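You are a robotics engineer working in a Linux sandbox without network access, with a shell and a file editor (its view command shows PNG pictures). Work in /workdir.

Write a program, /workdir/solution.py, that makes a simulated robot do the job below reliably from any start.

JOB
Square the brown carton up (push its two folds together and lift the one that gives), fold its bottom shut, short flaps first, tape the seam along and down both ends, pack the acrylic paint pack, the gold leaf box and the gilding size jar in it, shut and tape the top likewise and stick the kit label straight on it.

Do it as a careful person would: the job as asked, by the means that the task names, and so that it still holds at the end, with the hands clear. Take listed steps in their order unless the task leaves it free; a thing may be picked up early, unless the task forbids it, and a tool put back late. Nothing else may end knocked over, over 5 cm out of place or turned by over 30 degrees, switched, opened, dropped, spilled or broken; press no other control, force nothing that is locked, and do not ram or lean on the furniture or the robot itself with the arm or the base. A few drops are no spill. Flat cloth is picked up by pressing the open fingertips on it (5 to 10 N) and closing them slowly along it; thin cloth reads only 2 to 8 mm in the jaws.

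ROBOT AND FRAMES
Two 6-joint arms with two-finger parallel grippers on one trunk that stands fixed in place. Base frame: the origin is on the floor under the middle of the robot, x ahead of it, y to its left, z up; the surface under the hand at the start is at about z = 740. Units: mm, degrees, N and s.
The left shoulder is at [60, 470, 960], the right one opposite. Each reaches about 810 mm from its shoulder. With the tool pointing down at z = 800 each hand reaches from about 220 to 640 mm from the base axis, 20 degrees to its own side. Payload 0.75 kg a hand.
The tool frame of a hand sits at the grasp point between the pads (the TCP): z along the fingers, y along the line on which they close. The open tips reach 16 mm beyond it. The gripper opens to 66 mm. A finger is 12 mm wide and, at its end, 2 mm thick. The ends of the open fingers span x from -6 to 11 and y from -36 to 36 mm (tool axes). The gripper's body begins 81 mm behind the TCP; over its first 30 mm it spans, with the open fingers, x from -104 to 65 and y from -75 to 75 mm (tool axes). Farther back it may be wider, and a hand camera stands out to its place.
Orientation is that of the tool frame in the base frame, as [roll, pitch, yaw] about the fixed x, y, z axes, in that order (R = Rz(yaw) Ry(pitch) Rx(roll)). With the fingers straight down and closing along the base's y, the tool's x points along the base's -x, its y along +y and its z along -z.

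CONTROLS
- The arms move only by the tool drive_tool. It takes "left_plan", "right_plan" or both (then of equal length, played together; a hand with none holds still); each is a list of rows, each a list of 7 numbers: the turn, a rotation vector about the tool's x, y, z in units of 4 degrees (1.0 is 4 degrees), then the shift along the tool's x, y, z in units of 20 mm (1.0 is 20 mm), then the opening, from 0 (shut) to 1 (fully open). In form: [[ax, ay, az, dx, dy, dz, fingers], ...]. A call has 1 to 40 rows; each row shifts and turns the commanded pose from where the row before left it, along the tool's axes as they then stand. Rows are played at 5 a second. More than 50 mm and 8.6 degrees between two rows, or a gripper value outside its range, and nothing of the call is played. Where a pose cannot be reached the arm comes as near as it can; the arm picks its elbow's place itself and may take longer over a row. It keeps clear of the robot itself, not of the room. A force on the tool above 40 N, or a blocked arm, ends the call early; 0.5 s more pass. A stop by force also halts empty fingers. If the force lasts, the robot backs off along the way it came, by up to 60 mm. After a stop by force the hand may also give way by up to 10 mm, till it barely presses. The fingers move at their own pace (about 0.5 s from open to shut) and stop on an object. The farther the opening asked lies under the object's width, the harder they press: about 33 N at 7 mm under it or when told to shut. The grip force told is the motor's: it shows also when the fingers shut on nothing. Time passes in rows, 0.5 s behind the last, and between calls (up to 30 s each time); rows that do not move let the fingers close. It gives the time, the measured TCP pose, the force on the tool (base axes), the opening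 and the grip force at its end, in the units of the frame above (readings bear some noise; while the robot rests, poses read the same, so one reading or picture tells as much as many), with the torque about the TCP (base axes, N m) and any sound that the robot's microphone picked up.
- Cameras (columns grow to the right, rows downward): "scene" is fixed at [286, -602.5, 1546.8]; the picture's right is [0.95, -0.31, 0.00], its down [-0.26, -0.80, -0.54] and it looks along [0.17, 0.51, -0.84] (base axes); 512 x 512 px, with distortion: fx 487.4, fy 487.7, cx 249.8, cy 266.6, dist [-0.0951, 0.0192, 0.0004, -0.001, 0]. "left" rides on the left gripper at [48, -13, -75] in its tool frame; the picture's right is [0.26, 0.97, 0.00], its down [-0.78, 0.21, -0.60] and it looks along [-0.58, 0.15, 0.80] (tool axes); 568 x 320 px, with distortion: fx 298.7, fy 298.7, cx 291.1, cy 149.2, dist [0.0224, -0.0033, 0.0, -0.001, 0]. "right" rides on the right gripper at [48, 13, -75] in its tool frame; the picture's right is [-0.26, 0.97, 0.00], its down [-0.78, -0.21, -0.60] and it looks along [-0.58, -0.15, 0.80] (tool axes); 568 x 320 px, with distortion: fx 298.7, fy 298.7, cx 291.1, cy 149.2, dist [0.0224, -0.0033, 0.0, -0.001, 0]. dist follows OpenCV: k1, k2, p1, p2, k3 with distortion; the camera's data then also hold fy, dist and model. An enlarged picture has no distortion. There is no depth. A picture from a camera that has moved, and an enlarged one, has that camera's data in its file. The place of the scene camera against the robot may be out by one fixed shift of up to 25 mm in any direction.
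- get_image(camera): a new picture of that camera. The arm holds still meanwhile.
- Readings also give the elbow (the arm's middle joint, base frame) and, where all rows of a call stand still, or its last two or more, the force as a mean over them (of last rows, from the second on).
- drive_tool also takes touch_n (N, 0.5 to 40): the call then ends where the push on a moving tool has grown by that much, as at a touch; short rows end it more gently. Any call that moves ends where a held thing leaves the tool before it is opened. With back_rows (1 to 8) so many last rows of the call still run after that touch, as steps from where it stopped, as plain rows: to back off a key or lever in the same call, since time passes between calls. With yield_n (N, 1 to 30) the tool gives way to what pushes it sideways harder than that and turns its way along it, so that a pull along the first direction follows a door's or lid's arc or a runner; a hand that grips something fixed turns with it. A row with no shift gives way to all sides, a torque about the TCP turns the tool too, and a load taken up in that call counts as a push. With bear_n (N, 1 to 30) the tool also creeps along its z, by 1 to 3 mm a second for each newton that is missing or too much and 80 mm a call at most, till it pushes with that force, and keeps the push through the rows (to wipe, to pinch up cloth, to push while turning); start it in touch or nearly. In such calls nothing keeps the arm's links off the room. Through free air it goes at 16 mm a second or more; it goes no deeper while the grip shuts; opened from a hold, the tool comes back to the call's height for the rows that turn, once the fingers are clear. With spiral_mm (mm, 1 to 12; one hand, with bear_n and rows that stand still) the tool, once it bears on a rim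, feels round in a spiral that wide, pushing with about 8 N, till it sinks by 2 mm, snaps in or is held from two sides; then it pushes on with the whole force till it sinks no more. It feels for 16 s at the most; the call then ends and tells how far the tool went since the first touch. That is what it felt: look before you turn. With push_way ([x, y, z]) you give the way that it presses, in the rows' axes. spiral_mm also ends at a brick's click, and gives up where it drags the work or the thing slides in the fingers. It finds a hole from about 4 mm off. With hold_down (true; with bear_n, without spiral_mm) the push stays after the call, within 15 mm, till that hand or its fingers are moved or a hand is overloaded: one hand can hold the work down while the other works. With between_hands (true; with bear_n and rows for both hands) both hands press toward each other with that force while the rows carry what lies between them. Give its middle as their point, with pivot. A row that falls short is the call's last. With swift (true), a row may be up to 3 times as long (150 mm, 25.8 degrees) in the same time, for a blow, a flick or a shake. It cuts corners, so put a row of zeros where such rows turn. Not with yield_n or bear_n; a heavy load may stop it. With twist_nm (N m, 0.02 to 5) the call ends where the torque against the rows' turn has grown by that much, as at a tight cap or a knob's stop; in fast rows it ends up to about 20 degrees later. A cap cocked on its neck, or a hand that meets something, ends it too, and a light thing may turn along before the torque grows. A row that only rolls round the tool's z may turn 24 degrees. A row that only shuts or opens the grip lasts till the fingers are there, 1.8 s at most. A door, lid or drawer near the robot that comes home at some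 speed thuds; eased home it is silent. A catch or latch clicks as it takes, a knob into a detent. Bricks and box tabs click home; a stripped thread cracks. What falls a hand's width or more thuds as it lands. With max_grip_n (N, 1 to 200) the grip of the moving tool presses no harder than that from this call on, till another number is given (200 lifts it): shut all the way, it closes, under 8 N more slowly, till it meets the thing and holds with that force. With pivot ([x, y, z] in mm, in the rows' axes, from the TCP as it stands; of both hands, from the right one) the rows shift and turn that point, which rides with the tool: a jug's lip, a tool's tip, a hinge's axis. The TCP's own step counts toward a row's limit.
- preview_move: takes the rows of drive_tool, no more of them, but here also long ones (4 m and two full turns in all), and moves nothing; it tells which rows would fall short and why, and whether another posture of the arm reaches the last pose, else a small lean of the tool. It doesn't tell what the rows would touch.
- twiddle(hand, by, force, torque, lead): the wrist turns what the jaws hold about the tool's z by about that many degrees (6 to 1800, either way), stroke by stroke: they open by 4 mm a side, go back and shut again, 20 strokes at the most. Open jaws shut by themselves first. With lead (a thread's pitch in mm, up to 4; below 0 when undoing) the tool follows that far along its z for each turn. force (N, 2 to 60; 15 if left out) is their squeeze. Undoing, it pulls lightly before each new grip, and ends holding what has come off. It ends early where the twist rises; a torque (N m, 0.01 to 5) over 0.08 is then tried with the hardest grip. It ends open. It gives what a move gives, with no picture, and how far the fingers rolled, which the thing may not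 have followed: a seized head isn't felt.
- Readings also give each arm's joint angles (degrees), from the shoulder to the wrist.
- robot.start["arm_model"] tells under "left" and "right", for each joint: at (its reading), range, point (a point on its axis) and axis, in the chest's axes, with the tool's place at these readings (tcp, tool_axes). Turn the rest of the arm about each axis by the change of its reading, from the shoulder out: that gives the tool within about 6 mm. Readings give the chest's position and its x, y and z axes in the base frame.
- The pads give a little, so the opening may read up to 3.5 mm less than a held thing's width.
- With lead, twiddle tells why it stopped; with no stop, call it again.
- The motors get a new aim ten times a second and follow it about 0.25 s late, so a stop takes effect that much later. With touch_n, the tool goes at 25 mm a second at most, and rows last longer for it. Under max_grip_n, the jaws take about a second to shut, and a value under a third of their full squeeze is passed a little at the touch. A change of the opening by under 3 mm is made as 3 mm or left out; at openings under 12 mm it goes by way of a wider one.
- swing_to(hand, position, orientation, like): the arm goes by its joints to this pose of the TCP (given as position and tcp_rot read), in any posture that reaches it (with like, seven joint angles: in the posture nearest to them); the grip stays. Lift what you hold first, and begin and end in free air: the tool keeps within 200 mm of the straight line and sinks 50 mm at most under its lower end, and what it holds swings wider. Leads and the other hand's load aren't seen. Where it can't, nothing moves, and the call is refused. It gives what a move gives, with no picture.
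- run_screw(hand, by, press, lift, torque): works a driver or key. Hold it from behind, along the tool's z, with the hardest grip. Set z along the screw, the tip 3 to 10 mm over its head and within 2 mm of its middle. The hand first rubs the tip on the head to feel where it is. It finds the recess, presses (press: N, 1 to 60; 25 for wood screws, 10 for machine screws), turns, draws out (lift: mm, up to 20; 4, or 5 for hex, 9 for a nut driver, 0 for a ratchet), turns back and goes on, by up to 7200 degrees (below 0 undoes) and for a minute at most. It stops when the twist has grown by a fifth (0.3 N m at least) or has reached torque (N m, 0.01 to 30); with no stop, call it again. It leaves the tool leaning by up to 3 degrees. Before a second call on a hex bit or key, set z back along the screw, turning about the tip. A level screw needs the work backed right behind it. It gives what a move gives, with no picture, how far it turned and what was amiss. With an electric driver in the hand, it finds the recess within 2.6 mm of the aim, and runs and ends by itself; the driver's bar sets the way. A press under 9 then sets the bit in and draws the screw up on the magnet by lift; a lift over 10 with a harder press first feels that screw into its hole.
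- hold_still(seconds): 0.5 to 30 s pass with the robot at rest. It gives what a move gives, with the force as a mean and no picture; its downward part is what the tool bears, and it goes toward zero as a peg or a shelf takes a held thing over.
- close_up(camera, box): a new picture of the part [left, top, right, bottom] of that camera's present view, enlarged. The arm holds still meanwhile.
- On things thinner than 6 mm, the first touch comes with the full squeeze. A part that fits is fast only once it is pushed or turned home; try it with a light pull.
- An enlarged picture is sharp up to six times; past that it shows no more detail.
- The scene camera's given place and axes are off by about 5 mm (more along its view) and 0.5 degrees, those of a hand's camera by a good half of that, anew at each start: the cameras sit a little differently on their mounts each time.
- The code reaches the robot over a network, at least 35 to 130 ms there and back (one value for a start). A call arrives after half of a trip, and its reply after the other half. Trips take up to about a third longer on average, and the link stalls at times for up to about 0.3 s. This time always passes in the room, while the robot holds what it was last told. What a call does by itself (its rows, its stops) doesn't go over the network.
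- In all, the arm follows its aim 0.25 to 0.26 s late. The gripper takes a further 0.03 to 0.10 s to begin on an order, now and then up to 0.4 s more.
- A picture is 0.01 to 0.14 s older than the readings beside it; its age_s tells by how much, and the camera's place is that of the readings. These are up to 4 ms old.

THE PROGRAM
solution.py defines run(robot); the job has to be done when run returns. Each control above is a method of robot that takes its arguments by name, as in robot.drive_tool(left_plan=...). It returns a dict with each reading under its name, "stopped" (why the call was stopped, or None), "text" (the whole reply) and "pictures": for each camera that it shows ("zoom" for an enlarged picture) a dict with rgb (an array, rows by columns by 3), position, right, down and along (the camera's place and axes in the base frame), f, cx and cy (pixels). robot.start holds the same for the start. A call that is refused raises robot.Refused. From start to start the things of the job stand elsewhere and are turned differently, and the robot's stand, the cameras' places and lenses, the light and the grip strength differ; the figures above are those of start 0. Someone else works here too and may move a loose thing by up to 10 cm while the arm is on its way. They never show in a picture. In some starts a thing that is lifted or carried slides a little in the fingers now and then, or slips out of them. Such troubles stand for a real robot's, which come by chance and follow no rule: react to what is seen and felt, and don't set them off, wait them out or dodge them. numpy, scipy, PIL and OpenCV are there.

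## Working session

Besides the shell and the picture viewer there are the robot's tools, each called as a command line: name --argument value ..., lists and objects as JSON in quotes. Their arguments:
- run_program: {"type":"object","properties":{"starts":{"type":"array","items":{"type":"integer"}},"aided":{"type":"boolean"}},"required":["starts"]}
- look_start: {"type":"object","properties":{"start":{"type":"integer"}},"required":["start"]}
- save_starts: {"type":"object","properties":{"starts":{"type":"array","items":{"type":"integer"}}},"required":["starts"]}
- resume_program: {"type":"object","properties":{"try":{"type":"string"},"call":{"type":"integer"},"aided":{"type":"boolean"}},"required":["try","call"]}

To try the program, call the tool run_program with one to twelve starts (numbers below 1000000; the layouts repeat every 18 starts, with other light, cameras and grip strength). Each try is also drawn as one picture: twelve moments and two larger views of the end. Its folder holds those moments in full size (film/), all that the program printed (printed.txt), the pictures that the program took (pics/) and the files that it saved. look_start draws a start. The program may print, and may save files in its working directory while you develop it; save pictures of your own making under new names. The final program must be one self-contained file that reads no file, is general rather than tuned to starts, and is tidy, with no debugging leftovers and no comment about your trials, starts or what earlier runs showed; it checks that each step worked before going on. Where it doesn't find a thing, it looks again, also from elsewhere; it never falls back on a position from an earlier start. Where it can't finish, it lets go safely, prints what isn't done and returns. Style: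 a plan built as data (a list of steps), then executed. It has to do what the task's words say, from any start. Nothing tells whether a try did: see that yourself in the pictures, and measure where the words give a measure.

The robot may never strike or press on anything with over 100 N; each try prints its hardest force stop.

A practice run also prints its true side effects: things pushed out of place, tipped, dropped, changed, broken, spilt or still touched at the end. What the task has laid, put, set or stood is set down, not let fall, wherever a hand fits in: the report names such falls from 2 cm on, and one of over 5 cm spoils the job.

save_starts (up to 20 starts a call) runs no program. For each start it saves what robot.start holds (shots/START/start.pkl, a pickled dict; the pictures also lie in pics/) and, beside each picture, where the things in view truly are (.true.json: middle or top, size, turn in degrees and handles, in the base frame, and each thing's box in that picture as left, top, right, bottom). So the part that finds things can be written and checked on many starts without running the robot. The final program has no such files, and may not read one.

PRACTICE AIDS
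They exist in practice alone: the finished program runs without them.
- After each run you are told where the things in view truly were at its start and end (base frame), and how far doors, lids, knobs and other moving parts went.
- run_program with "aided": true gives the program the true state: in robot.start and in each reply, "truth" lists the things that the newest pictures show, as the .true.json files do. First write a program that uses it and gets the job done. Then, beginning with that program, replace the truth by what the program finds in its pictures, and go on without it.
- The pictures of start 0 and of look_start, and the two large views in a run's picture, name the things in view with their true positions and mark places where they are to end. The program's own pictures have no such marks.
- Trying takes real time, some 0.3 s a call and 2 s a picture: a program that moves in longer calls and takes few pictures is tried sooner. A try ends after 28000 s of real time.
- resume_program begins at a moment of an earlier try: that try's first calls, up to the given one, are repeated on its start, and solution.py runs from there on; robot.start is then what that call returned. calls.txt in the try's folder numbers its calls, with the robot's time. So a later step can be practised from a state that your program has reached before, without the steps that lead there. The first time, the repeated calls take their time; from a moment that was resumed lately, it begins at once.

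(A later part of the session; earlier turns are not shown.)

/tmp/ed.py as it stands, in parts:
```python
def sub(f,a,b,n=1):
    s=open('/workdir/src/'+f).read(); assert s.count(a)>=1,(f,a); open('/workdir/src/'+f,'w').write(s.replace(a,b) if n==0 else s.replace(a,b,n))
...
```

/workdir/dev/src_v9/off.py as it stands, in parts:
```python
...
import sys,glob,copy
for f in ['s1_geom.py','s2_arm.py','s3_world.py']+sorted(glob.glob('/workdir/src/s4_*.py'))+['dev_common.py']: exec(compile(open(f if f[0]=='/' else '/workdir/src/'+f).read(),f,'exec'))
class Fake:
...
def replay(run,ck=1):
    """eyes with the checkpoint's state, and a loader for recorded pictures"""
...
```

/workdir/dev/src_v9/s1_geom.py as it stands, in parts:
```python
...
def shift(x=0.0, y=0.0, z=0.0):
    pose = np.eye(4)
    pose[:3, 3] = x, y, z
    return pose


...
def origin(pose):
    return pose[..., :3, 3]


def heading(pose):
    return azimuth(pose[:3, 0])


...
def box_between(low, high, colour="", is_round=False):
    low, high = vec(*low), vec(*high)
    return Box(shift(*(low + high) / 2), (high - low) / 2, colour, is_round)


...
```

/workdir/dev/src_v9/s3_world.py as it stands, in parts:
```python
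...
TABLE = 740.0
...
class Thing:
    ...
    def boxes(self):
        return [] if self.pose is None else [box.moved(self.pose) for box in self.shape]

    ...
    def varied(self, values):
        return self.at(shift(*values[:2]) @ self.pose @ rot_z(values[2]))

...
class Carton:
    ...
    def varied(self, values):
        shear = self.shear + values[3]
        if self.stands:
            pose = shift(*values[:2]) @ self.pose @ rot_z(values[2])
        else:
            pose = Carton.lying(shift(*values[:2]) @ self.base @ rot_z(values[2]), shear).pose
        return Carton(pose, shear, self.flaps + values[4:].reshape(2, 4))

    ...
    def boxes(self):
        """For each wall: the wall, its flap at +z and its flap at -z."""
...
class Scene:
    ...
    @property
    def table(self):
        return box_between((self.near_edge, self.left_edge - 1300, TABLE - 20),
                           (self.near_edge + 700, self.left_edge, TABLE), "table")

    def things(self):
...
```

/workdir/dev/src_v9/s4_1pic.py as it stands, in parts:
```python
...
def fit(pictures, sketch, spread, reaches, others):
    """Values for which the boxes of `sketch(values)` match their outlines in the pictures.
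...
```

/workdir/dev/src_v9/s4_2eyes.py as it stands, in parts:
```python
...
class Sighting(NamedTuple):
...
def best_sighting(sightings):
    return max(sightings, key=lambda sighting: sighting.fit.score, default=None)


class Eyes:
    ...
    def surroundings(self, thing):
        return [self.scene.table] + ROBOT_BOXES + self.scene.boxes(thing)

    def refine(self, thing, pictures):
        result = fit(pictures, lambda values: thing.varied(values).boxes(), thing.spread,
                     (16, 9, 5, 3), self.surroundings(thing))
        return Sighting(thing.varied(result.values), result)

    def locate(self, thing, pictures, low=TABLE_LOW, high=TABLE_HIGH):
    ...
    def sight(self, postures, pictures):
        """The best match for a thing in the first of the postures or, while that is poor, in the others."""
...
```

```bash
cd /workdir/src; cat s6_main.py; sed -n 1,395p s5_steps.py
```

```text
# ---------------------------------------------------------------------------- checks

def seen_carton(job):
    job.eyes.find(job.scene.carton)
    return job.scene.carton


def is_squared(carton):
    return abs(carton.shear - 90) < 13


def lies_ready(job):
    carton = seen_carton(job)
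    return is_squared(carton) or erecting_move(job, carton).spare > 0


def is_open(job):
    return seen_carton(job).shear >= GAPING


def is_square(job):
    return is_squared(seen_carton(job))


def is_set(job, standing, work):
    carton = seen_carton(job)
    return carton.stands == standing and work(job, carton).spare > 0


def stands_for_sealing(job):
    return is_set(job, True, sealing_move)


def is_turned(job):
    return is_set(job, False, standing_move) or job.scene.carton.stands_on_bottom


def is_top_up(job):
    return is_set(job, True, packing_move) and job.scene.carton.stands_on_bottom


def flaps_within(job, walls, least, most):
    angles = seen_carton(job).flaps[0, list(walls)]
    return least < angles.min() and angles.max() < most


def is_shut(job):
    """Whether all flaps are down; a hand that holds them has to bear on both sides of the seam."""
    if not flaps_within(job, range(4), 70, 100):
        return False
    _, across, up = place(invert(top_of(job.scene.carton)), origin(job.left.pose))
    return job.left.is_free or (abs(across) < 19 and 0 < up < 20)


def is_taped(job):
    seen_carton(job)
    return not job.holds_flaps and all(tape_shows(job, arm) for arm in job.rig.arms) and is_shut(job)


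def gun_is_back(job):
    return job.held is None and job.scene.gun.name not in job.homes


def is_packed(job, index):
    seen_carton(job)
    item = job.scene.items[index]
    return item.slot is not None and item_shows(job, item)


def is_labelled(job):
    seen_carton(job)
    skew = label_skew(job)
    return skew is not None and abs(skew) < 10


def hands_are_clear(job):
    return all(gaps(arm.body(), job.scene.boxes()) > 20 for arm in job.rig.arms)


# ---------------------------------------------------------------------------- the plan

class Step(NamedTuple):
    name: str
    do: Callable
    check: Callable
    anchor: bool = False    # after a setback, the work goes on from the last anchor


def sealing(end):
    return [Step(f"fold the short {end} flaps", fold_short_flaps,
                 partial(flaps_within, walls=(LEFT, RIGHT), least=55, most=100)),
            Step(f"fold the long {end} flaps", fold_long_flaps, is_shut),
            Step(f"tape the {end}", tape_seam, is_taped),
            Step("have the tape gun back in its place", return_gun, gun_is_back, anchor=True)]


def spreading(kind, walls):
    return Step(f"spread the {kind} flaps", partial(spread_flaps, walls=walls),
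                partial(flaps_within, walls=walls, least=-90, most=-12))


PLAN = [
    Step("find the things", lambda job: job.eyes.survey(), lambda job: not job.scene.unseen, anchor=True),
    Step("lay the flat carton ready", lay_carton_ready, lies_ready, anchor=True),
    Step("push its folds together and lift the one that gives", open_carton, is_open),
    Step("square the carton up", square_carton, is_square),
    Step("stand it bottom up", partial(set_carton, standing=True, places=sealing_places, work=sealing_move),
         stands_for_sealing, anchor=True),
    *sealing("bottom"),
    Step("lay it on its side", partial(set_carton, standing=False, places=turning_places, work=standing_move),
         is_turned, anchor=True),
    Step("stand it top up", partial(set_carton, standing=True, places=packing_places, work=packing_move),
         is_top_up),
    spreading("long", (NEAR, FAR)),
    spreading("short", (LEFT, RIGHT)),
    *(Step(f"pack the {item.name}", partial(pack_item, index=index), partial(is_packed, index=index))
      for index, item in enumerate(Scene().items)),
    Step("draw it over for taping", tow_to_sealing, stands_for_sealing, anchor=True),
    *sealing("top"),
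    Step("make room for the label", make_room_for_label, partial(is_set, standing=True, work=label_move),
         anchor=True),
    Step("stick the label on", stick_label, is_labelled),
    Step("take the hands clear", clear_hands, hands_are_clear, anchor=True),
]
MOST_RETRIES = 5


def work_through(job, plan):
    """Carry out the steps, going back after setbacks; returns those that are not done."""
    index, begun, retries = 0, 0, [0] * len(plan)
    while index < len(plan):
        step, job.retries = plan[index], retries[index]
        try:
            if index >= begun or not step.check(job):
                begun = max(begun, index + 1)
                step.do(job)
                require(step.check(job), "it has not worked")
            index += 1
        except (Trouble, ValueError) as trouble:
            print(f"Setback at '{step.name}': {trouble}")
            with suppress(Trouble, ValueError):
                job.let_go()
            retries[index] += 1
            if retries[index] > MOST_RETRIES or job.held:
                break
            while index and not plan[index].anchor:
                index -= 1
    return plan[index:]


def run(robot):
    job = Job(robot)
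    for step in work_through(job, PLAN):
        print("Not done:", step.name)
# ---------------------------------------------------------------------------- shared moves

class Grasp(NamedTuple):
    """How a hand holds a thing."""
    arm: Arm
    pose: np.ndarray    # of the hand, in the thing's frame
    width: float
    opening: float      # with which the hand comes to the thing
    squeeze: float
    load: Load

    @property
    def holds(self):
        return self.arm.width > self.width - 4


class Job:
    """The robot at work, with what it knows and what it holds."""

    def __init__(self, robot):
        self.rig = Rig(robot)
        self.scene = Scene()
        self.eyes = Eyes(self.rig, self.scene)
        self.left, self.right = self.rig.arms
        self.held = None        # a thing in hand, the grasp, and the pose it was taken from
        self.homes = {}         # where things that have slipped were taken from
        self.holds_flaps = False    # which spring open when they are let go
        self.retries = 0        # of the present step

    def begin(self, *tracks):
        """Bring the arms to the starts of their tracks."""
        for track in tracks:
            self.rig.travel(track.arm, track.rows[0, :6], self.scene.room(), track.rows[0, 6])

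    def play(self, name, *tracks, **options):
        self.rig.play(*(track[name] for track in tracks), **options)

    def close_in(self, *tracks):
        self.play("near", *tracks)
        self.rig.settle(*(track.arm for track in tracks))

    def approach(self, *tracks):
        self.begin(*tracks)
        self.close_in(*tracks)

    def reach(self, thing, plan, what, hands=2):
        """Plan a move, clear its way and bring the hands of its first tracks close to the thing;
        all over again if the thing then turns out to be elsewhere."""
        if self.retries:
            self.eyes.find(thing)
        for attempt in range(6):
            move = feasible(plan(), what)
            if move.cartons and make_way(self, move):
                continue
            tracks = move.tracks[:hands]
            idle = self.rig.other(tracks[0].arm)
            if idle.is_free and ball_gaps(tracks[0].balls(), idle.body()).min() < (40 if hands == 2 else 150):
                self.eyes.rest(idle, origin(thing.pose))
            self.begin(*tracks)
            if self.eyes.confirm(thing, 2, attempt):
                self.close_in(*tracks)
                if self.eyes.confirm(thing, 5, attempt):
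                    return move
                self.rig.play(*(track["near"].reversed() for track in tracks))
            self.eyes.find(thing)
        raise Trouble(f"the {thing.name} does not stay in one place")

    def pick_up(self, thing, grasp, track):
        arm = grasp.arm
        self.play("in", track)
        require(np.linalg.norm(arm.miss) < 8, f"the hand does not get round the {thing.name}")
        self.play("shut", track, max_grip_n=grasp.squeeze)
        require(abs(arm.width - grasp.width) < 4, f"the jaws have missed the {thing.name}")
        self.held = thing, grasp, self.homes.pop(thing.name, arm.target @ invert(grasp.pose))
        arm.load, thing.pose = grasp.load, None
        self.play("lift", track)
        self.check_hold()

    def check_hold(self):
        thing, grasp, _ = self.held
        require(grasp.holds, f"the {thing.name} has slipped")

    def set_down(self, track):
        """Set down the thing in hand; returns its pose."""
        _, grasp, _ = self.held
        self.approach(track)
        self.check_hold()
        self.play("down", track)
        pose = grasp.arm.target @ invert(grasp.pose)
        self.held, grasp.arm.load = None, Load()
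        self.play("open", track)
        self.play("leave", track)
        return pose

    def put_back(self):
        thing, grasp, home = self.held
        tracks = (put_track(grasp, shift(*aside) @ home, self.scene.room())
                  for aside in itertools.product((0, -20, 20), repeat=2))
        pose = self.set_down(feasible(first_possible(tracks), f"put the {thing.name} back", AT_A_PINCH))
        thing.pose = shift(*(origin(pose) - origin(home))[:2]) @ home

    def draw_back(self, arm):
        """Ease the hand's push, open it a little if it is empty, and take it up and back."""
        grip = arm.row[6] if arm.load.weight else min(1, (arm.width + 12) / JAWS)
        ways = ((50, 0), (40, 40), (0, 50), (0, 0))
        if not arm.load.weight and arm.row[6] == 0:
            ways = ((10, 60), (0, 40)) + ways
        legs = ({"away": [Key(arm.target, grip, rows=4), Key(shift(z=up) @ arm.target @ back(out), grip)]}
                for up, out in ways)
        tracks = (Track(arm, way, Room([]), start=arm.row) for way in legs)
        self.play("away", feasible(first_possible(tracks), "draw back", -math.inf))

    def notice_loss(self):
        """If the thing in hand is gone, expect it under the hand; returns it if that is on the table."""
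        if not self.held or self.held[1].holds:
            return None
        (thing, grasp, home), carton = self.held, self.scene.carton
        thing.pose = shift(*(origin(grasp.arm.pose) - origin(home @ grasp.pose))[:2]) @ home
        self.held, self.homes[thing.name], grasp.arm.load = None, home, Load()
        if isinstance(thing, Item) and carton.stands_on_bottom and carton.is_under(origin(thing.pose)):
            return thing.settle_in(carton, thing.pose)
        return thing

    def let_go(self):
        """Put back what is in hand, free both hands, and look for what has slipped."""
        lost = None
        for arm in (self.right, self.left):
            for _ in range(3):
                lost = self.notice_loss() or lost
                with suppress(Trouble):
                    self.draw_back(arm)
                    if self.held and self.held[1].arm is arm:
                        self.put_back()
                    break
        if self.holds_flaps:
            self.scene.carton, self.holds_flaps = self.scene.carton.sprung(), False
        if lost:
            self.eyes.find(lost)


class Move(NamedTuple):
    """Tracks for the hands, and the shapes that the carton goes through meanwhile."""
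    tracks: tuple
    cartons: tuple = ()
    limit: float = AMPLE
    grasp: Grasp = None
    cramps: Callable = None     # tells of an item whether it would be hard to get at afterwards

    @property
    def spare(self):
        return min([self.limit] + [track.spare for track in self.tracks])

    def carton_balls(self):
        return np.array([as_balls(np.vstack([panel.dots(25) for panel in carton.boxes()]))
                         for carton in self.cartons])

    def heeding(self, room):
        """The move, rated also by how near the carton comes to the things in the room."""
        if self.spare <= 0:
            return self
        balls = self.carton_balls()
        gap = gaps(balls, room.boxes)
        return self._replace(limit=min(self.limit, leeway(gap.min() + max(0, AMPLE - gap[0]) + 2),
                                       room.loose_gaps(balls[1:] if len(balls) > 1 else balls).min() - 3))

    def touches(self, item):
        balls = [track.balls() for track in self.tracks] + [self.carton_balls()] * bool(self.cartons)
        return (min(gaps(each, [item.box()]).min() for each in balls) < IN_THE_WAY
                or bool(self.cramps and self.cramps(item)))


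def best_track(arm, variants, room, **how):
    return best_of(Track(arm, legs, room, **how) for legs in variants)


def feasible(option, what, least=0.0):
    require(option is not None and option.spare > least, f"no room or reach to {what}")
    return option


def pick_track(grasp, poses, room, lift=80):
    """The best way to take a thing from above, as if it had one of these poses."""
    def legs(pose):
        def key(opening, up=0, **how):
            return Key(shift(z=up) @ pose @ grasp.pose, opening, **how)

        return {"near": [key(grasp.opening, 90), key(grasp.opening, 40)], "in": [key(grasp.opening, pace=10)],
                "shut": [key(0), key(0, rows=7)], "lift": [key(0, lift, pace=15)]}

    return best_track(grasp.arm, map(legs, poses), room, may_flip=False)


def put_track(grasp, pose, room, clear=80):
    def key(opening, up=0, **how):
        return Key(shift(z=up) @ pose @ grasp.pose, opening, **how)

    held, loose = grasp.width / JAWS, min(1, (grasp.width + 10) / JAWS)
    legs = {"near": [key(held, clear), key(held, 14)], "down": [key(held, 1, pace=4)],
            "open": [key(loose, rows=3)], "leave": [key(loose, clear + 10, pace=15)]}
    track = Track(grasp.arm, legs, room, load=grasp.load, may_flip=False)
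    if track.rows is not None:
        track.rows[:track.spans["down"][-1].stop, 6] = 0
    return track


def work_room(scene):
    """The obstacles for work on the carton."""
    return Room(scene.boxes(scene.carton, *scene.items), [item.box() for item in scene.loose_items()])


def make_way(job, *moves):
    """Set aside the loose items that lie in the way of these moves; tells if there were any."""
    for count in range(2 * len(job.scene.items)):
        blocking = [item for item in job.scene.loose_items() if any(m.touches(item) for m in moves)]
        if not blocking:
            return count > 0
        set_aside(job, blocking, moves)
    raise Trouble("things remain in the way")


# ---------------------------------------------------------------------------- moving the carton

class Hold(NamedTuple):
    """A hand on the carton: its pose (or one for each stage), opening and push in the carton's frame."""
    pose: np.ndarray
    grip: float
    push: np.ndarray
    friction: float = 0.0       # that the hand has to overcome on the way
    give: float = 0.0           # how far the carton yields before the hand holds it


def carrying(hold, way):
    """A hand that takes the carton along by pressing on it."""
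    hands, pushes = way @ hold.pose, way[:, :3, :3] @ hold.push

    def key(stage, gap=0, lift=0, pressed=0, pull=NOWHERE, **how):
        return Key(shift(*(lift * Z - gap * unit(pushes[stage]))) @ hands[stage], hold.grip,
                   pressed * pushes[stage] + pull, **how)

    steps = np.diff(origin(hands), axis=0)
    pulls = hold.friction * steps / (np.linalg.norm(steps, axis=1, keepdims=True) + .1)
    return {"near": [key(0, hold.give + 30, 40), key(0, hold.give + 15)],
            "take": [key(0, pace=6), key(0, pressed=1, rows=3)],
            "move": [key(stage, pressed=1, pull=pull, pace=12) for stage, pull in enumerate(pulls, 1)]
            + [key(-1, pressed=1)],
            "leave": [key(-1, rows=3), key(-1, hold.give + 15, pace=15), key(-1, hold.give + 30, 40)]}


def carry_move(job, carton, way, left_ways, right_ways):
    """The best of each hand's ways, if it has any, to take the carton through the poses of `way`."""
    room = work_room(job.scene)
    move = Move((), tuple(replace(carton, pose=pose) for pose in way)).heeding(room)
    for arm, variants in ((job.left, left_ways), (job.right, right_ways)):
        if variants and move.spare > 0:
            move = move._replace(tracks=move.tracks + (best_track(arm, variants, room),))
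    return move


def carry(job, move, pinched=False):
    arms = [track.arm for track in move.tracks]
    job.play("take", *move.tracks, max_grip_n=HARDEST)
    if pinched:
        check_pinch(*arms)
    job.play("move", *move.tracks)
    job.rig.settle(*arms, within=2.5)
    job.scene.carton = move.cartons[-1].upright()
    job.play("leave", *move.tracks)


def level_ways(first, last):
    """Ways along the table from one pose to the other; the turn and the sideways shift each come
    all along, late or early."""
    shares = np.linspace(0, 1, 9)
    timings = [timing.clip(0, 1) for timing in (shares, (shares - .4) / .6, shares / .6)]
    for sideways, turned in itertools.product(timings, timings):
        way = blend(first, last, turned)
        way[:, :3, 3] = origin(first) + np.c_[shares, sideways, shares] * (origin(last) - origin(first))
        yield way


DRAG_PRESS = 14.0
GYRATION = 105.0    # radius at which the table's friction acts on the flat carton


def pressed_flat(carton):
    """The lying carton as it is under a finger, and by how much it yields till then."""
    return Carton.lying(carton.base, FLAT), WIDTH * sin(carton.shear - FLAT)


def drag_move(job, carton, goal):
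    """Both hands press the lying carton flat and take it along."""
    flat, give = pressed_flat(carton)

    def ways(side, pull, spots, way):
        for (dip, toward), (x, y) in itertools.product(((58, 70), (50, 50), (50, 90), (38, 65)), spots):
            hand = invert(flat.pose) @ flat.base @ shift(x, y, 14) @ aim(-side * toward, dip)
            yield carrying(Hold(hand, 0, -DRAG_PRESS * Y, pull, give), way)

    return best_of(carry_move(job, flat, way, ways(1, 3.5, ((-20, 50), (-90, 50), (-90, -30), (-100, 80)), way),
                              ways(-1, 6, ((-20, -190), (-90, -190)), way))
                   for way in level_ways(flat.pose, goal.pose))


def trailing(pose, spots):
    """The poses of a flat carton that swings behind a finger which goes through the spots."""
    way = [pose]
    for here, there in zip(spots, spots[1:]):
        lever = here - origin(way[-1])
        turn = np.cross(lever, there - here)[2] / (GYRATION ** 2 + lever @ lever)
        way.append(shift(*there) @ rot_z(np.degrees(turn)) @ shift(*-here) @ way[-1])
    return way


def fetch_move(job, carton, misplacement):
    """The right hand alone presses the lying carton flat and takes it as near to its place as it can."""
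    flat, give = pressed_flat(carton)
    middle = flat.base @ shift(0, -WIDTH / 2, 14)

    def option(spots):
        holds = (Hold(aim(toward, 58), 0, -DRAG_PRESS * Z, 6, give) for toward in (70, 40, 100, 10))
        way = np.array([shift(*spot) for spot in spots])
        return carry_move(job, flat, trailing(flat.pose, spots), None, (carrying(hold, way) for hold in holds))

    paths = [place(middle, (x, y, 0)) + np.linspace(NOWHERE, (ahead, aside, 0), 7)
             for x, y, ahead, aside in itertools.product((-70, 0, 70), range(-120, 121, 30),
                                                         range(-160, 81, 30), range(-60, 181, 30))]
    paths.sort(key=lambda spots: misplacement(flat.at(trailing(flat.pose, spots)[-1]).base))
    return best_of(map(option, paths))


def tow_move(job, carton, goal):
    """Each hand sets a long flap of the open carton upright and draws it along the table; the left one
    as steeply as it can, to pass over the short flap."""
    def legs(side, style, way):
        wall = NEAR if side > 0 else FAR
        first, last = carton.flaps[0, wall], goal.flaps[0, wall]

        def key(pose, angle, grip=0, out=0, **how):
            return Key(flap_grip(pose, side, angle, *style) @ back(out), grip, **how)

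        start, end = way[0], way[-1]
        bends = np.r_[np.linspace(first, last + (last - first) * .8, 8), last]
        return {"near": [key(start, first, .6, 55), key(start, first, .6, 35)],
                "take": [key(start, first, .6, pace=10), key(start, first), key(start, first, rows=5)],
                "move": [key(start, angle, rows=3) for angle in bends]
                + [key(pose, last, pace=12) for pose in way[1:]],
                "leave": [key(end, last, .5, rows=3), key(end, last, .5, 55)]}

    return best_of(carry_move(job, goal, way, *([legs(side, style, way) for style in FLAP_STYLES[::-side]]
                                                for side in (1, -1)))
                   for way in level_ways(carton.pose, goal.pose))


def lift_move(job, carton, goal):
    """Both hands squeeze the short walls, lift the carton and set it down as the goal has it."""
    start, end = carton.pose, goal.pose
    swivel = wrap(heading(end) - heading(start))
    tip = turn_of(invert(rot_z(swivel) @ start) @ end)[0]
    shares = np.linspace(0, 1, 9)
    poses = rot_z(shares * swivel) @ start @ rot_x(shares * tip)
    poses[:, :3, 3] = origin(blend(start, end, np.minimum(2 * shares, 1)))
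    poses[:, 2, 3] = TABLE + 180 if abs(tip) > 45 else start[2, 3] + 20
    ups = [pose[2, :3].round() for pose in (start, end)]
    spot = np.clip(ups[0] + ups[1], -1, 1) * (0, 24, 28)
    left = math.copysign(1, start[1, 0])
    way = np.array([start, *poses, end])

    def ways(side):
        level = shift(*(spot + side * (LENGTH / 2 + 6) * X)) @ aim(90 + 90 * side, 0)
        for *leans, roll in itertools.product((0, 16, -16), (0, 16, -16), (0, 180)):
            hands = level @ rot_y(np.interp(np.r_[0, shares, 1], (0, 1), leans)) @ rot_z(roll)
            yield carrying(Hold(hands, .72, -side * 14 * X), way)

    return carry_move(job, carton, way, ways(left), ways(-left))


def relocate(job, mover, goals, work, what):
    """Bring the carton to the first of the goals that leaves room for `work`."""
    def option(goal):
        planned = work(job, goal.upright())
        if planned.spare <= 0:
            return planned, planned
        move = mover(job, job.scene.carton, goal)
        return move._replace(limit=min(move.limit, planned.spare)), planned

    move, planned = best_of(map(option, goals), lambda pair: pair[0].spare)
    make_way(job, feasible(move, what), planned)
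    goal = move.cartons[-1]
    move = job.reach(job.scene.carton, lambda: mover(job, job.scene.carton, goal), what)
    carry(job, move, pinched=mover is tow_move)


def turning_places(scene):
    nearest = max(355, scene.near_edge + 55)
    return [(x, y, toward) for toward in (90, 102) for x in (nearest, nearest + 25)
```

```bash
cd /workdir/src; export OMP_NUM_THREADS=1 OPENBLAS_NUM_THREADS=1; python - <<'E'
exec(open('/tmp/ed.py').read())
sub('s4_2eyes.py','''    def refine(self, thing, pictures):
        result = fit(pictures, lambda values: thing.varied(values).boxes(), thing.spread,
                     (16, 9, 5, 3), self.surroundings(thing))
        return Sighting(thing.varied(result.values), result)
''','''    def match(self, thing, pictures):
        result = fit(pictures, lambda values: thing.varied(values).boxes(), thing.spread,
                     (16, 9, 5, 3), self.surroundings(thing))
        return Sighting(thing.varied(result.values), result)

    def refine(self, thing, pictures):
        """The nearest match; where the cameras disagree about an item, the hands' decide."""
        best, close = self.match(thing, pictures), [picture for picture in pictures if picture.camera.arm]
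        if isinstance(thing, Item) and not best.fit.plain and 0 < len(close) < len(pictures):
            rival = self.match(thing, close)
            if rival.fit.sure:
                return best_sighting([best, rival])
        return best
''')
E
cat > /tmp/t1.py <<'E'
exec(open('/workdir/src/off.py').read())
for run,ck,xy,rs in (('110_start135',1,(330,347),((85,86),(88,89),(554,555),(556,557),(558,559),(562,563),(564,567))),('110_start146',1,(295,472),((101,102),(104,105))),('110_start131',10,(340,517),((395,396),(398,399),(584,585),(586,587),(588,590)))):
    E,pics,S=replay(run,ck)
    box=E.scene.items[1]; box.pose=shift(*xy,TABLE)
    for rng in rs:
        P=pics(*rng)
        if not P: continue
        s=E.sight([box],P); print(run,'  sight',rng,[p.camera.name[0] for p in P],s.fit.matched,s.fit.shown,round(s.fit.doubt,1),origin(s.thing.pose).round(1),round(heading(s.thing.pose),1),s.fit.sure,s.fit.plain)
E
python /tmp/t1.py; grep -n "refine" dev*.py | head
```

```text
110_start135   sight (85, 86) ['s', 'l'] 16 16 1.5 [329.4 348.8 740. ] 0.2 True False
110_start135   sight (88, 89) ['l', 's'] 28 30 1.2 [332.1 350.6 740. ] -0.0 True True
110_start135   sight (554, 555) ['s', 'l'] 30 47 1.9 [441.3 370.5 740. ] 73.7 True False
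110_start135   sight (556, 557) ['s', 'l'] 13 13 2.2 [330.3 347.8 740. ] 0.7 True False
110_start135   sight (558, 559) ['l'] 22 29 1.7 [332.7 348.9 740. ] 4.3 True False
110_start135   sight (562, 563) ['s', 'l'] 30 50 2.1 [441.8 368.1 740. ] 77.3 False False
110_start135   sight (564, 567) ['s', 'l', 'l'] 33 40 1.2 [329.9 347.9 740. ] 0.6 True True
110_start146   sight (101, 102) ['s', 'l'] 12 13 1.6 [294.1 473.7 740. ] 0.7 True False
110_start146   sight (104, 105) ['l', 's'] 20 34 1.5 [294.8 474.2 740. ] 0.5 False False
110_start131   sight (395, 396) ['s', 'l'] 14 14 1.4 [342.3 519.4 740. ] -0.4 True False
110_start131   sight (398, 399) ['l', 's'] 26 29 1.4 [343.9 521.8 740. ] -0.8 True False
110_start131   sight (584, 585) ['s', 'l'] 27 35 1.9 [346.4 513.5 740. ] 3.9 True False
110_start131   sight (586, 587) ['s', 'l'] 26 35 1.9 [346.7 513.5 740. ] 3.6 True False
110_start131   sight (588, 590) ['l', 's'] 40 42 1.3 [344.6 519.3 740. ] 0.1 True True
dev_log.py:103:_refine=Eyes.refine
dev_log.py:104:def refine(s,thing,pictures,*a,**k):
dev_log.py:105:    r=_refine(s,thing,pictures,*a,**k); FITS[:]=[f for f in FITS if f[1] is pictures]+[(r,pictures,s.surroundings(thing))]; return r
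dev_log.py:106:Eyes.refine=refine
dev_log.py:151:def calibrate(s,*a): r=_cal(s,*a); f=_refine(s,r,a[1]).fit; log('    calibrated',f.matched,f.shown,len(a[1])); return r
```

```bash
cd /workdir/src; export OMP_NUM_THREADS=1 OPENBLAS_NUM_THREADS=1; grep -n "\.table\b" s*.py; python - <<'E'
exec(open('/tmp/ed.py').read())
sub('s3_world.py','''    def table(self):
        return box_between((self.near_edge, self.left_edge - 1300, TABLE - 20),
                           (self.near_edge + 700, self.left_edge, TABLE), "table")''','''    def table(self):
        """As much of its top as is surely there."""
        return box_between((self.near_edge, self.left_edge - 1300, TABLE - 20),
                           (self.near_edge + 700, self.left_edge - 10, TABLE), "table")''')
E
python /tmp/t1.py | cut -c1-120; ls /workdir/runs/110_start127/film | head -20
```

```text
s4_2eyes.py:137:        return [self.scene.table] + ROBOT_BOXES + self.scene.boxes(thing)
110_start135   sight (85, 86) ['s', 'l'] 15 15 1.6 [329.5 348.8 740. ] 0.2 True False
110_start135   sight (88, 89) ['l', 's'] 26 26 1.2 [332.1 350.7 740. ] -0.1 True True
110_start135   sight (554, 555) ['s', 'l'] 30 46 2.2 [440.1 370.1 740. ] 75.2 True False
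110_start135   sight (556, 557) ['s', 'l'] 22 43 4.5 [437.9 368.9 740. ] 77.6 False False
110_start135   sight (558, 559) ['l'] 19 25 1.6 [332.5 349.8 740. ] 1.0 True False
110_start135   sight (562, 563) ['s', 'l'] 24 40 2.3 [440.  366.5 740. ] 82.1 False False
110_start135   sight (564, 567) ['s', 'l', 'l'] 30 35 1.3 [330. 348. 740.] 0.4 True False
110_start146   sight (101, 102) ['s', 'l'] 12 12 1.6 [294.1 473.7 740. ] 0.7 True False
110_start146   sight (104, 105) ['l', 's'] 20 27 1.5 [294.8 474.2 740. ] 0.5 True False
110_start131   sight (395, 396) ['s', 'l'] 13 13 1.6 [342.4 519.4 740. ] -0.5 True False
110_start131   sight (398, 399) ['l', 's'] 26 26 1.4 [343.9 521.8 740. ] -0.8 True False
110_start131   sight (584, 585) ['s', 'l'] 22 30 1.7 [347.2 512.1 740. ] 0.5 True False
110_start131   sight (586, 587) ['s', 'l'] 21 30 1.8 [346.9 512.3 740. ] 0.0 True False
110_start131   sight (588, 590) ['l', 's'] 42 55 1.1 [345.1 519.2 740. ] 0.1 True False
00_0s.png
01_55s.png
02_107s.png
03_176s.png
04_277s.png
05_383s.png
06_606s.png
07_850s.png
08_1117s.png
09_1315s.png
10_1540s.png
11_1720s.png
```

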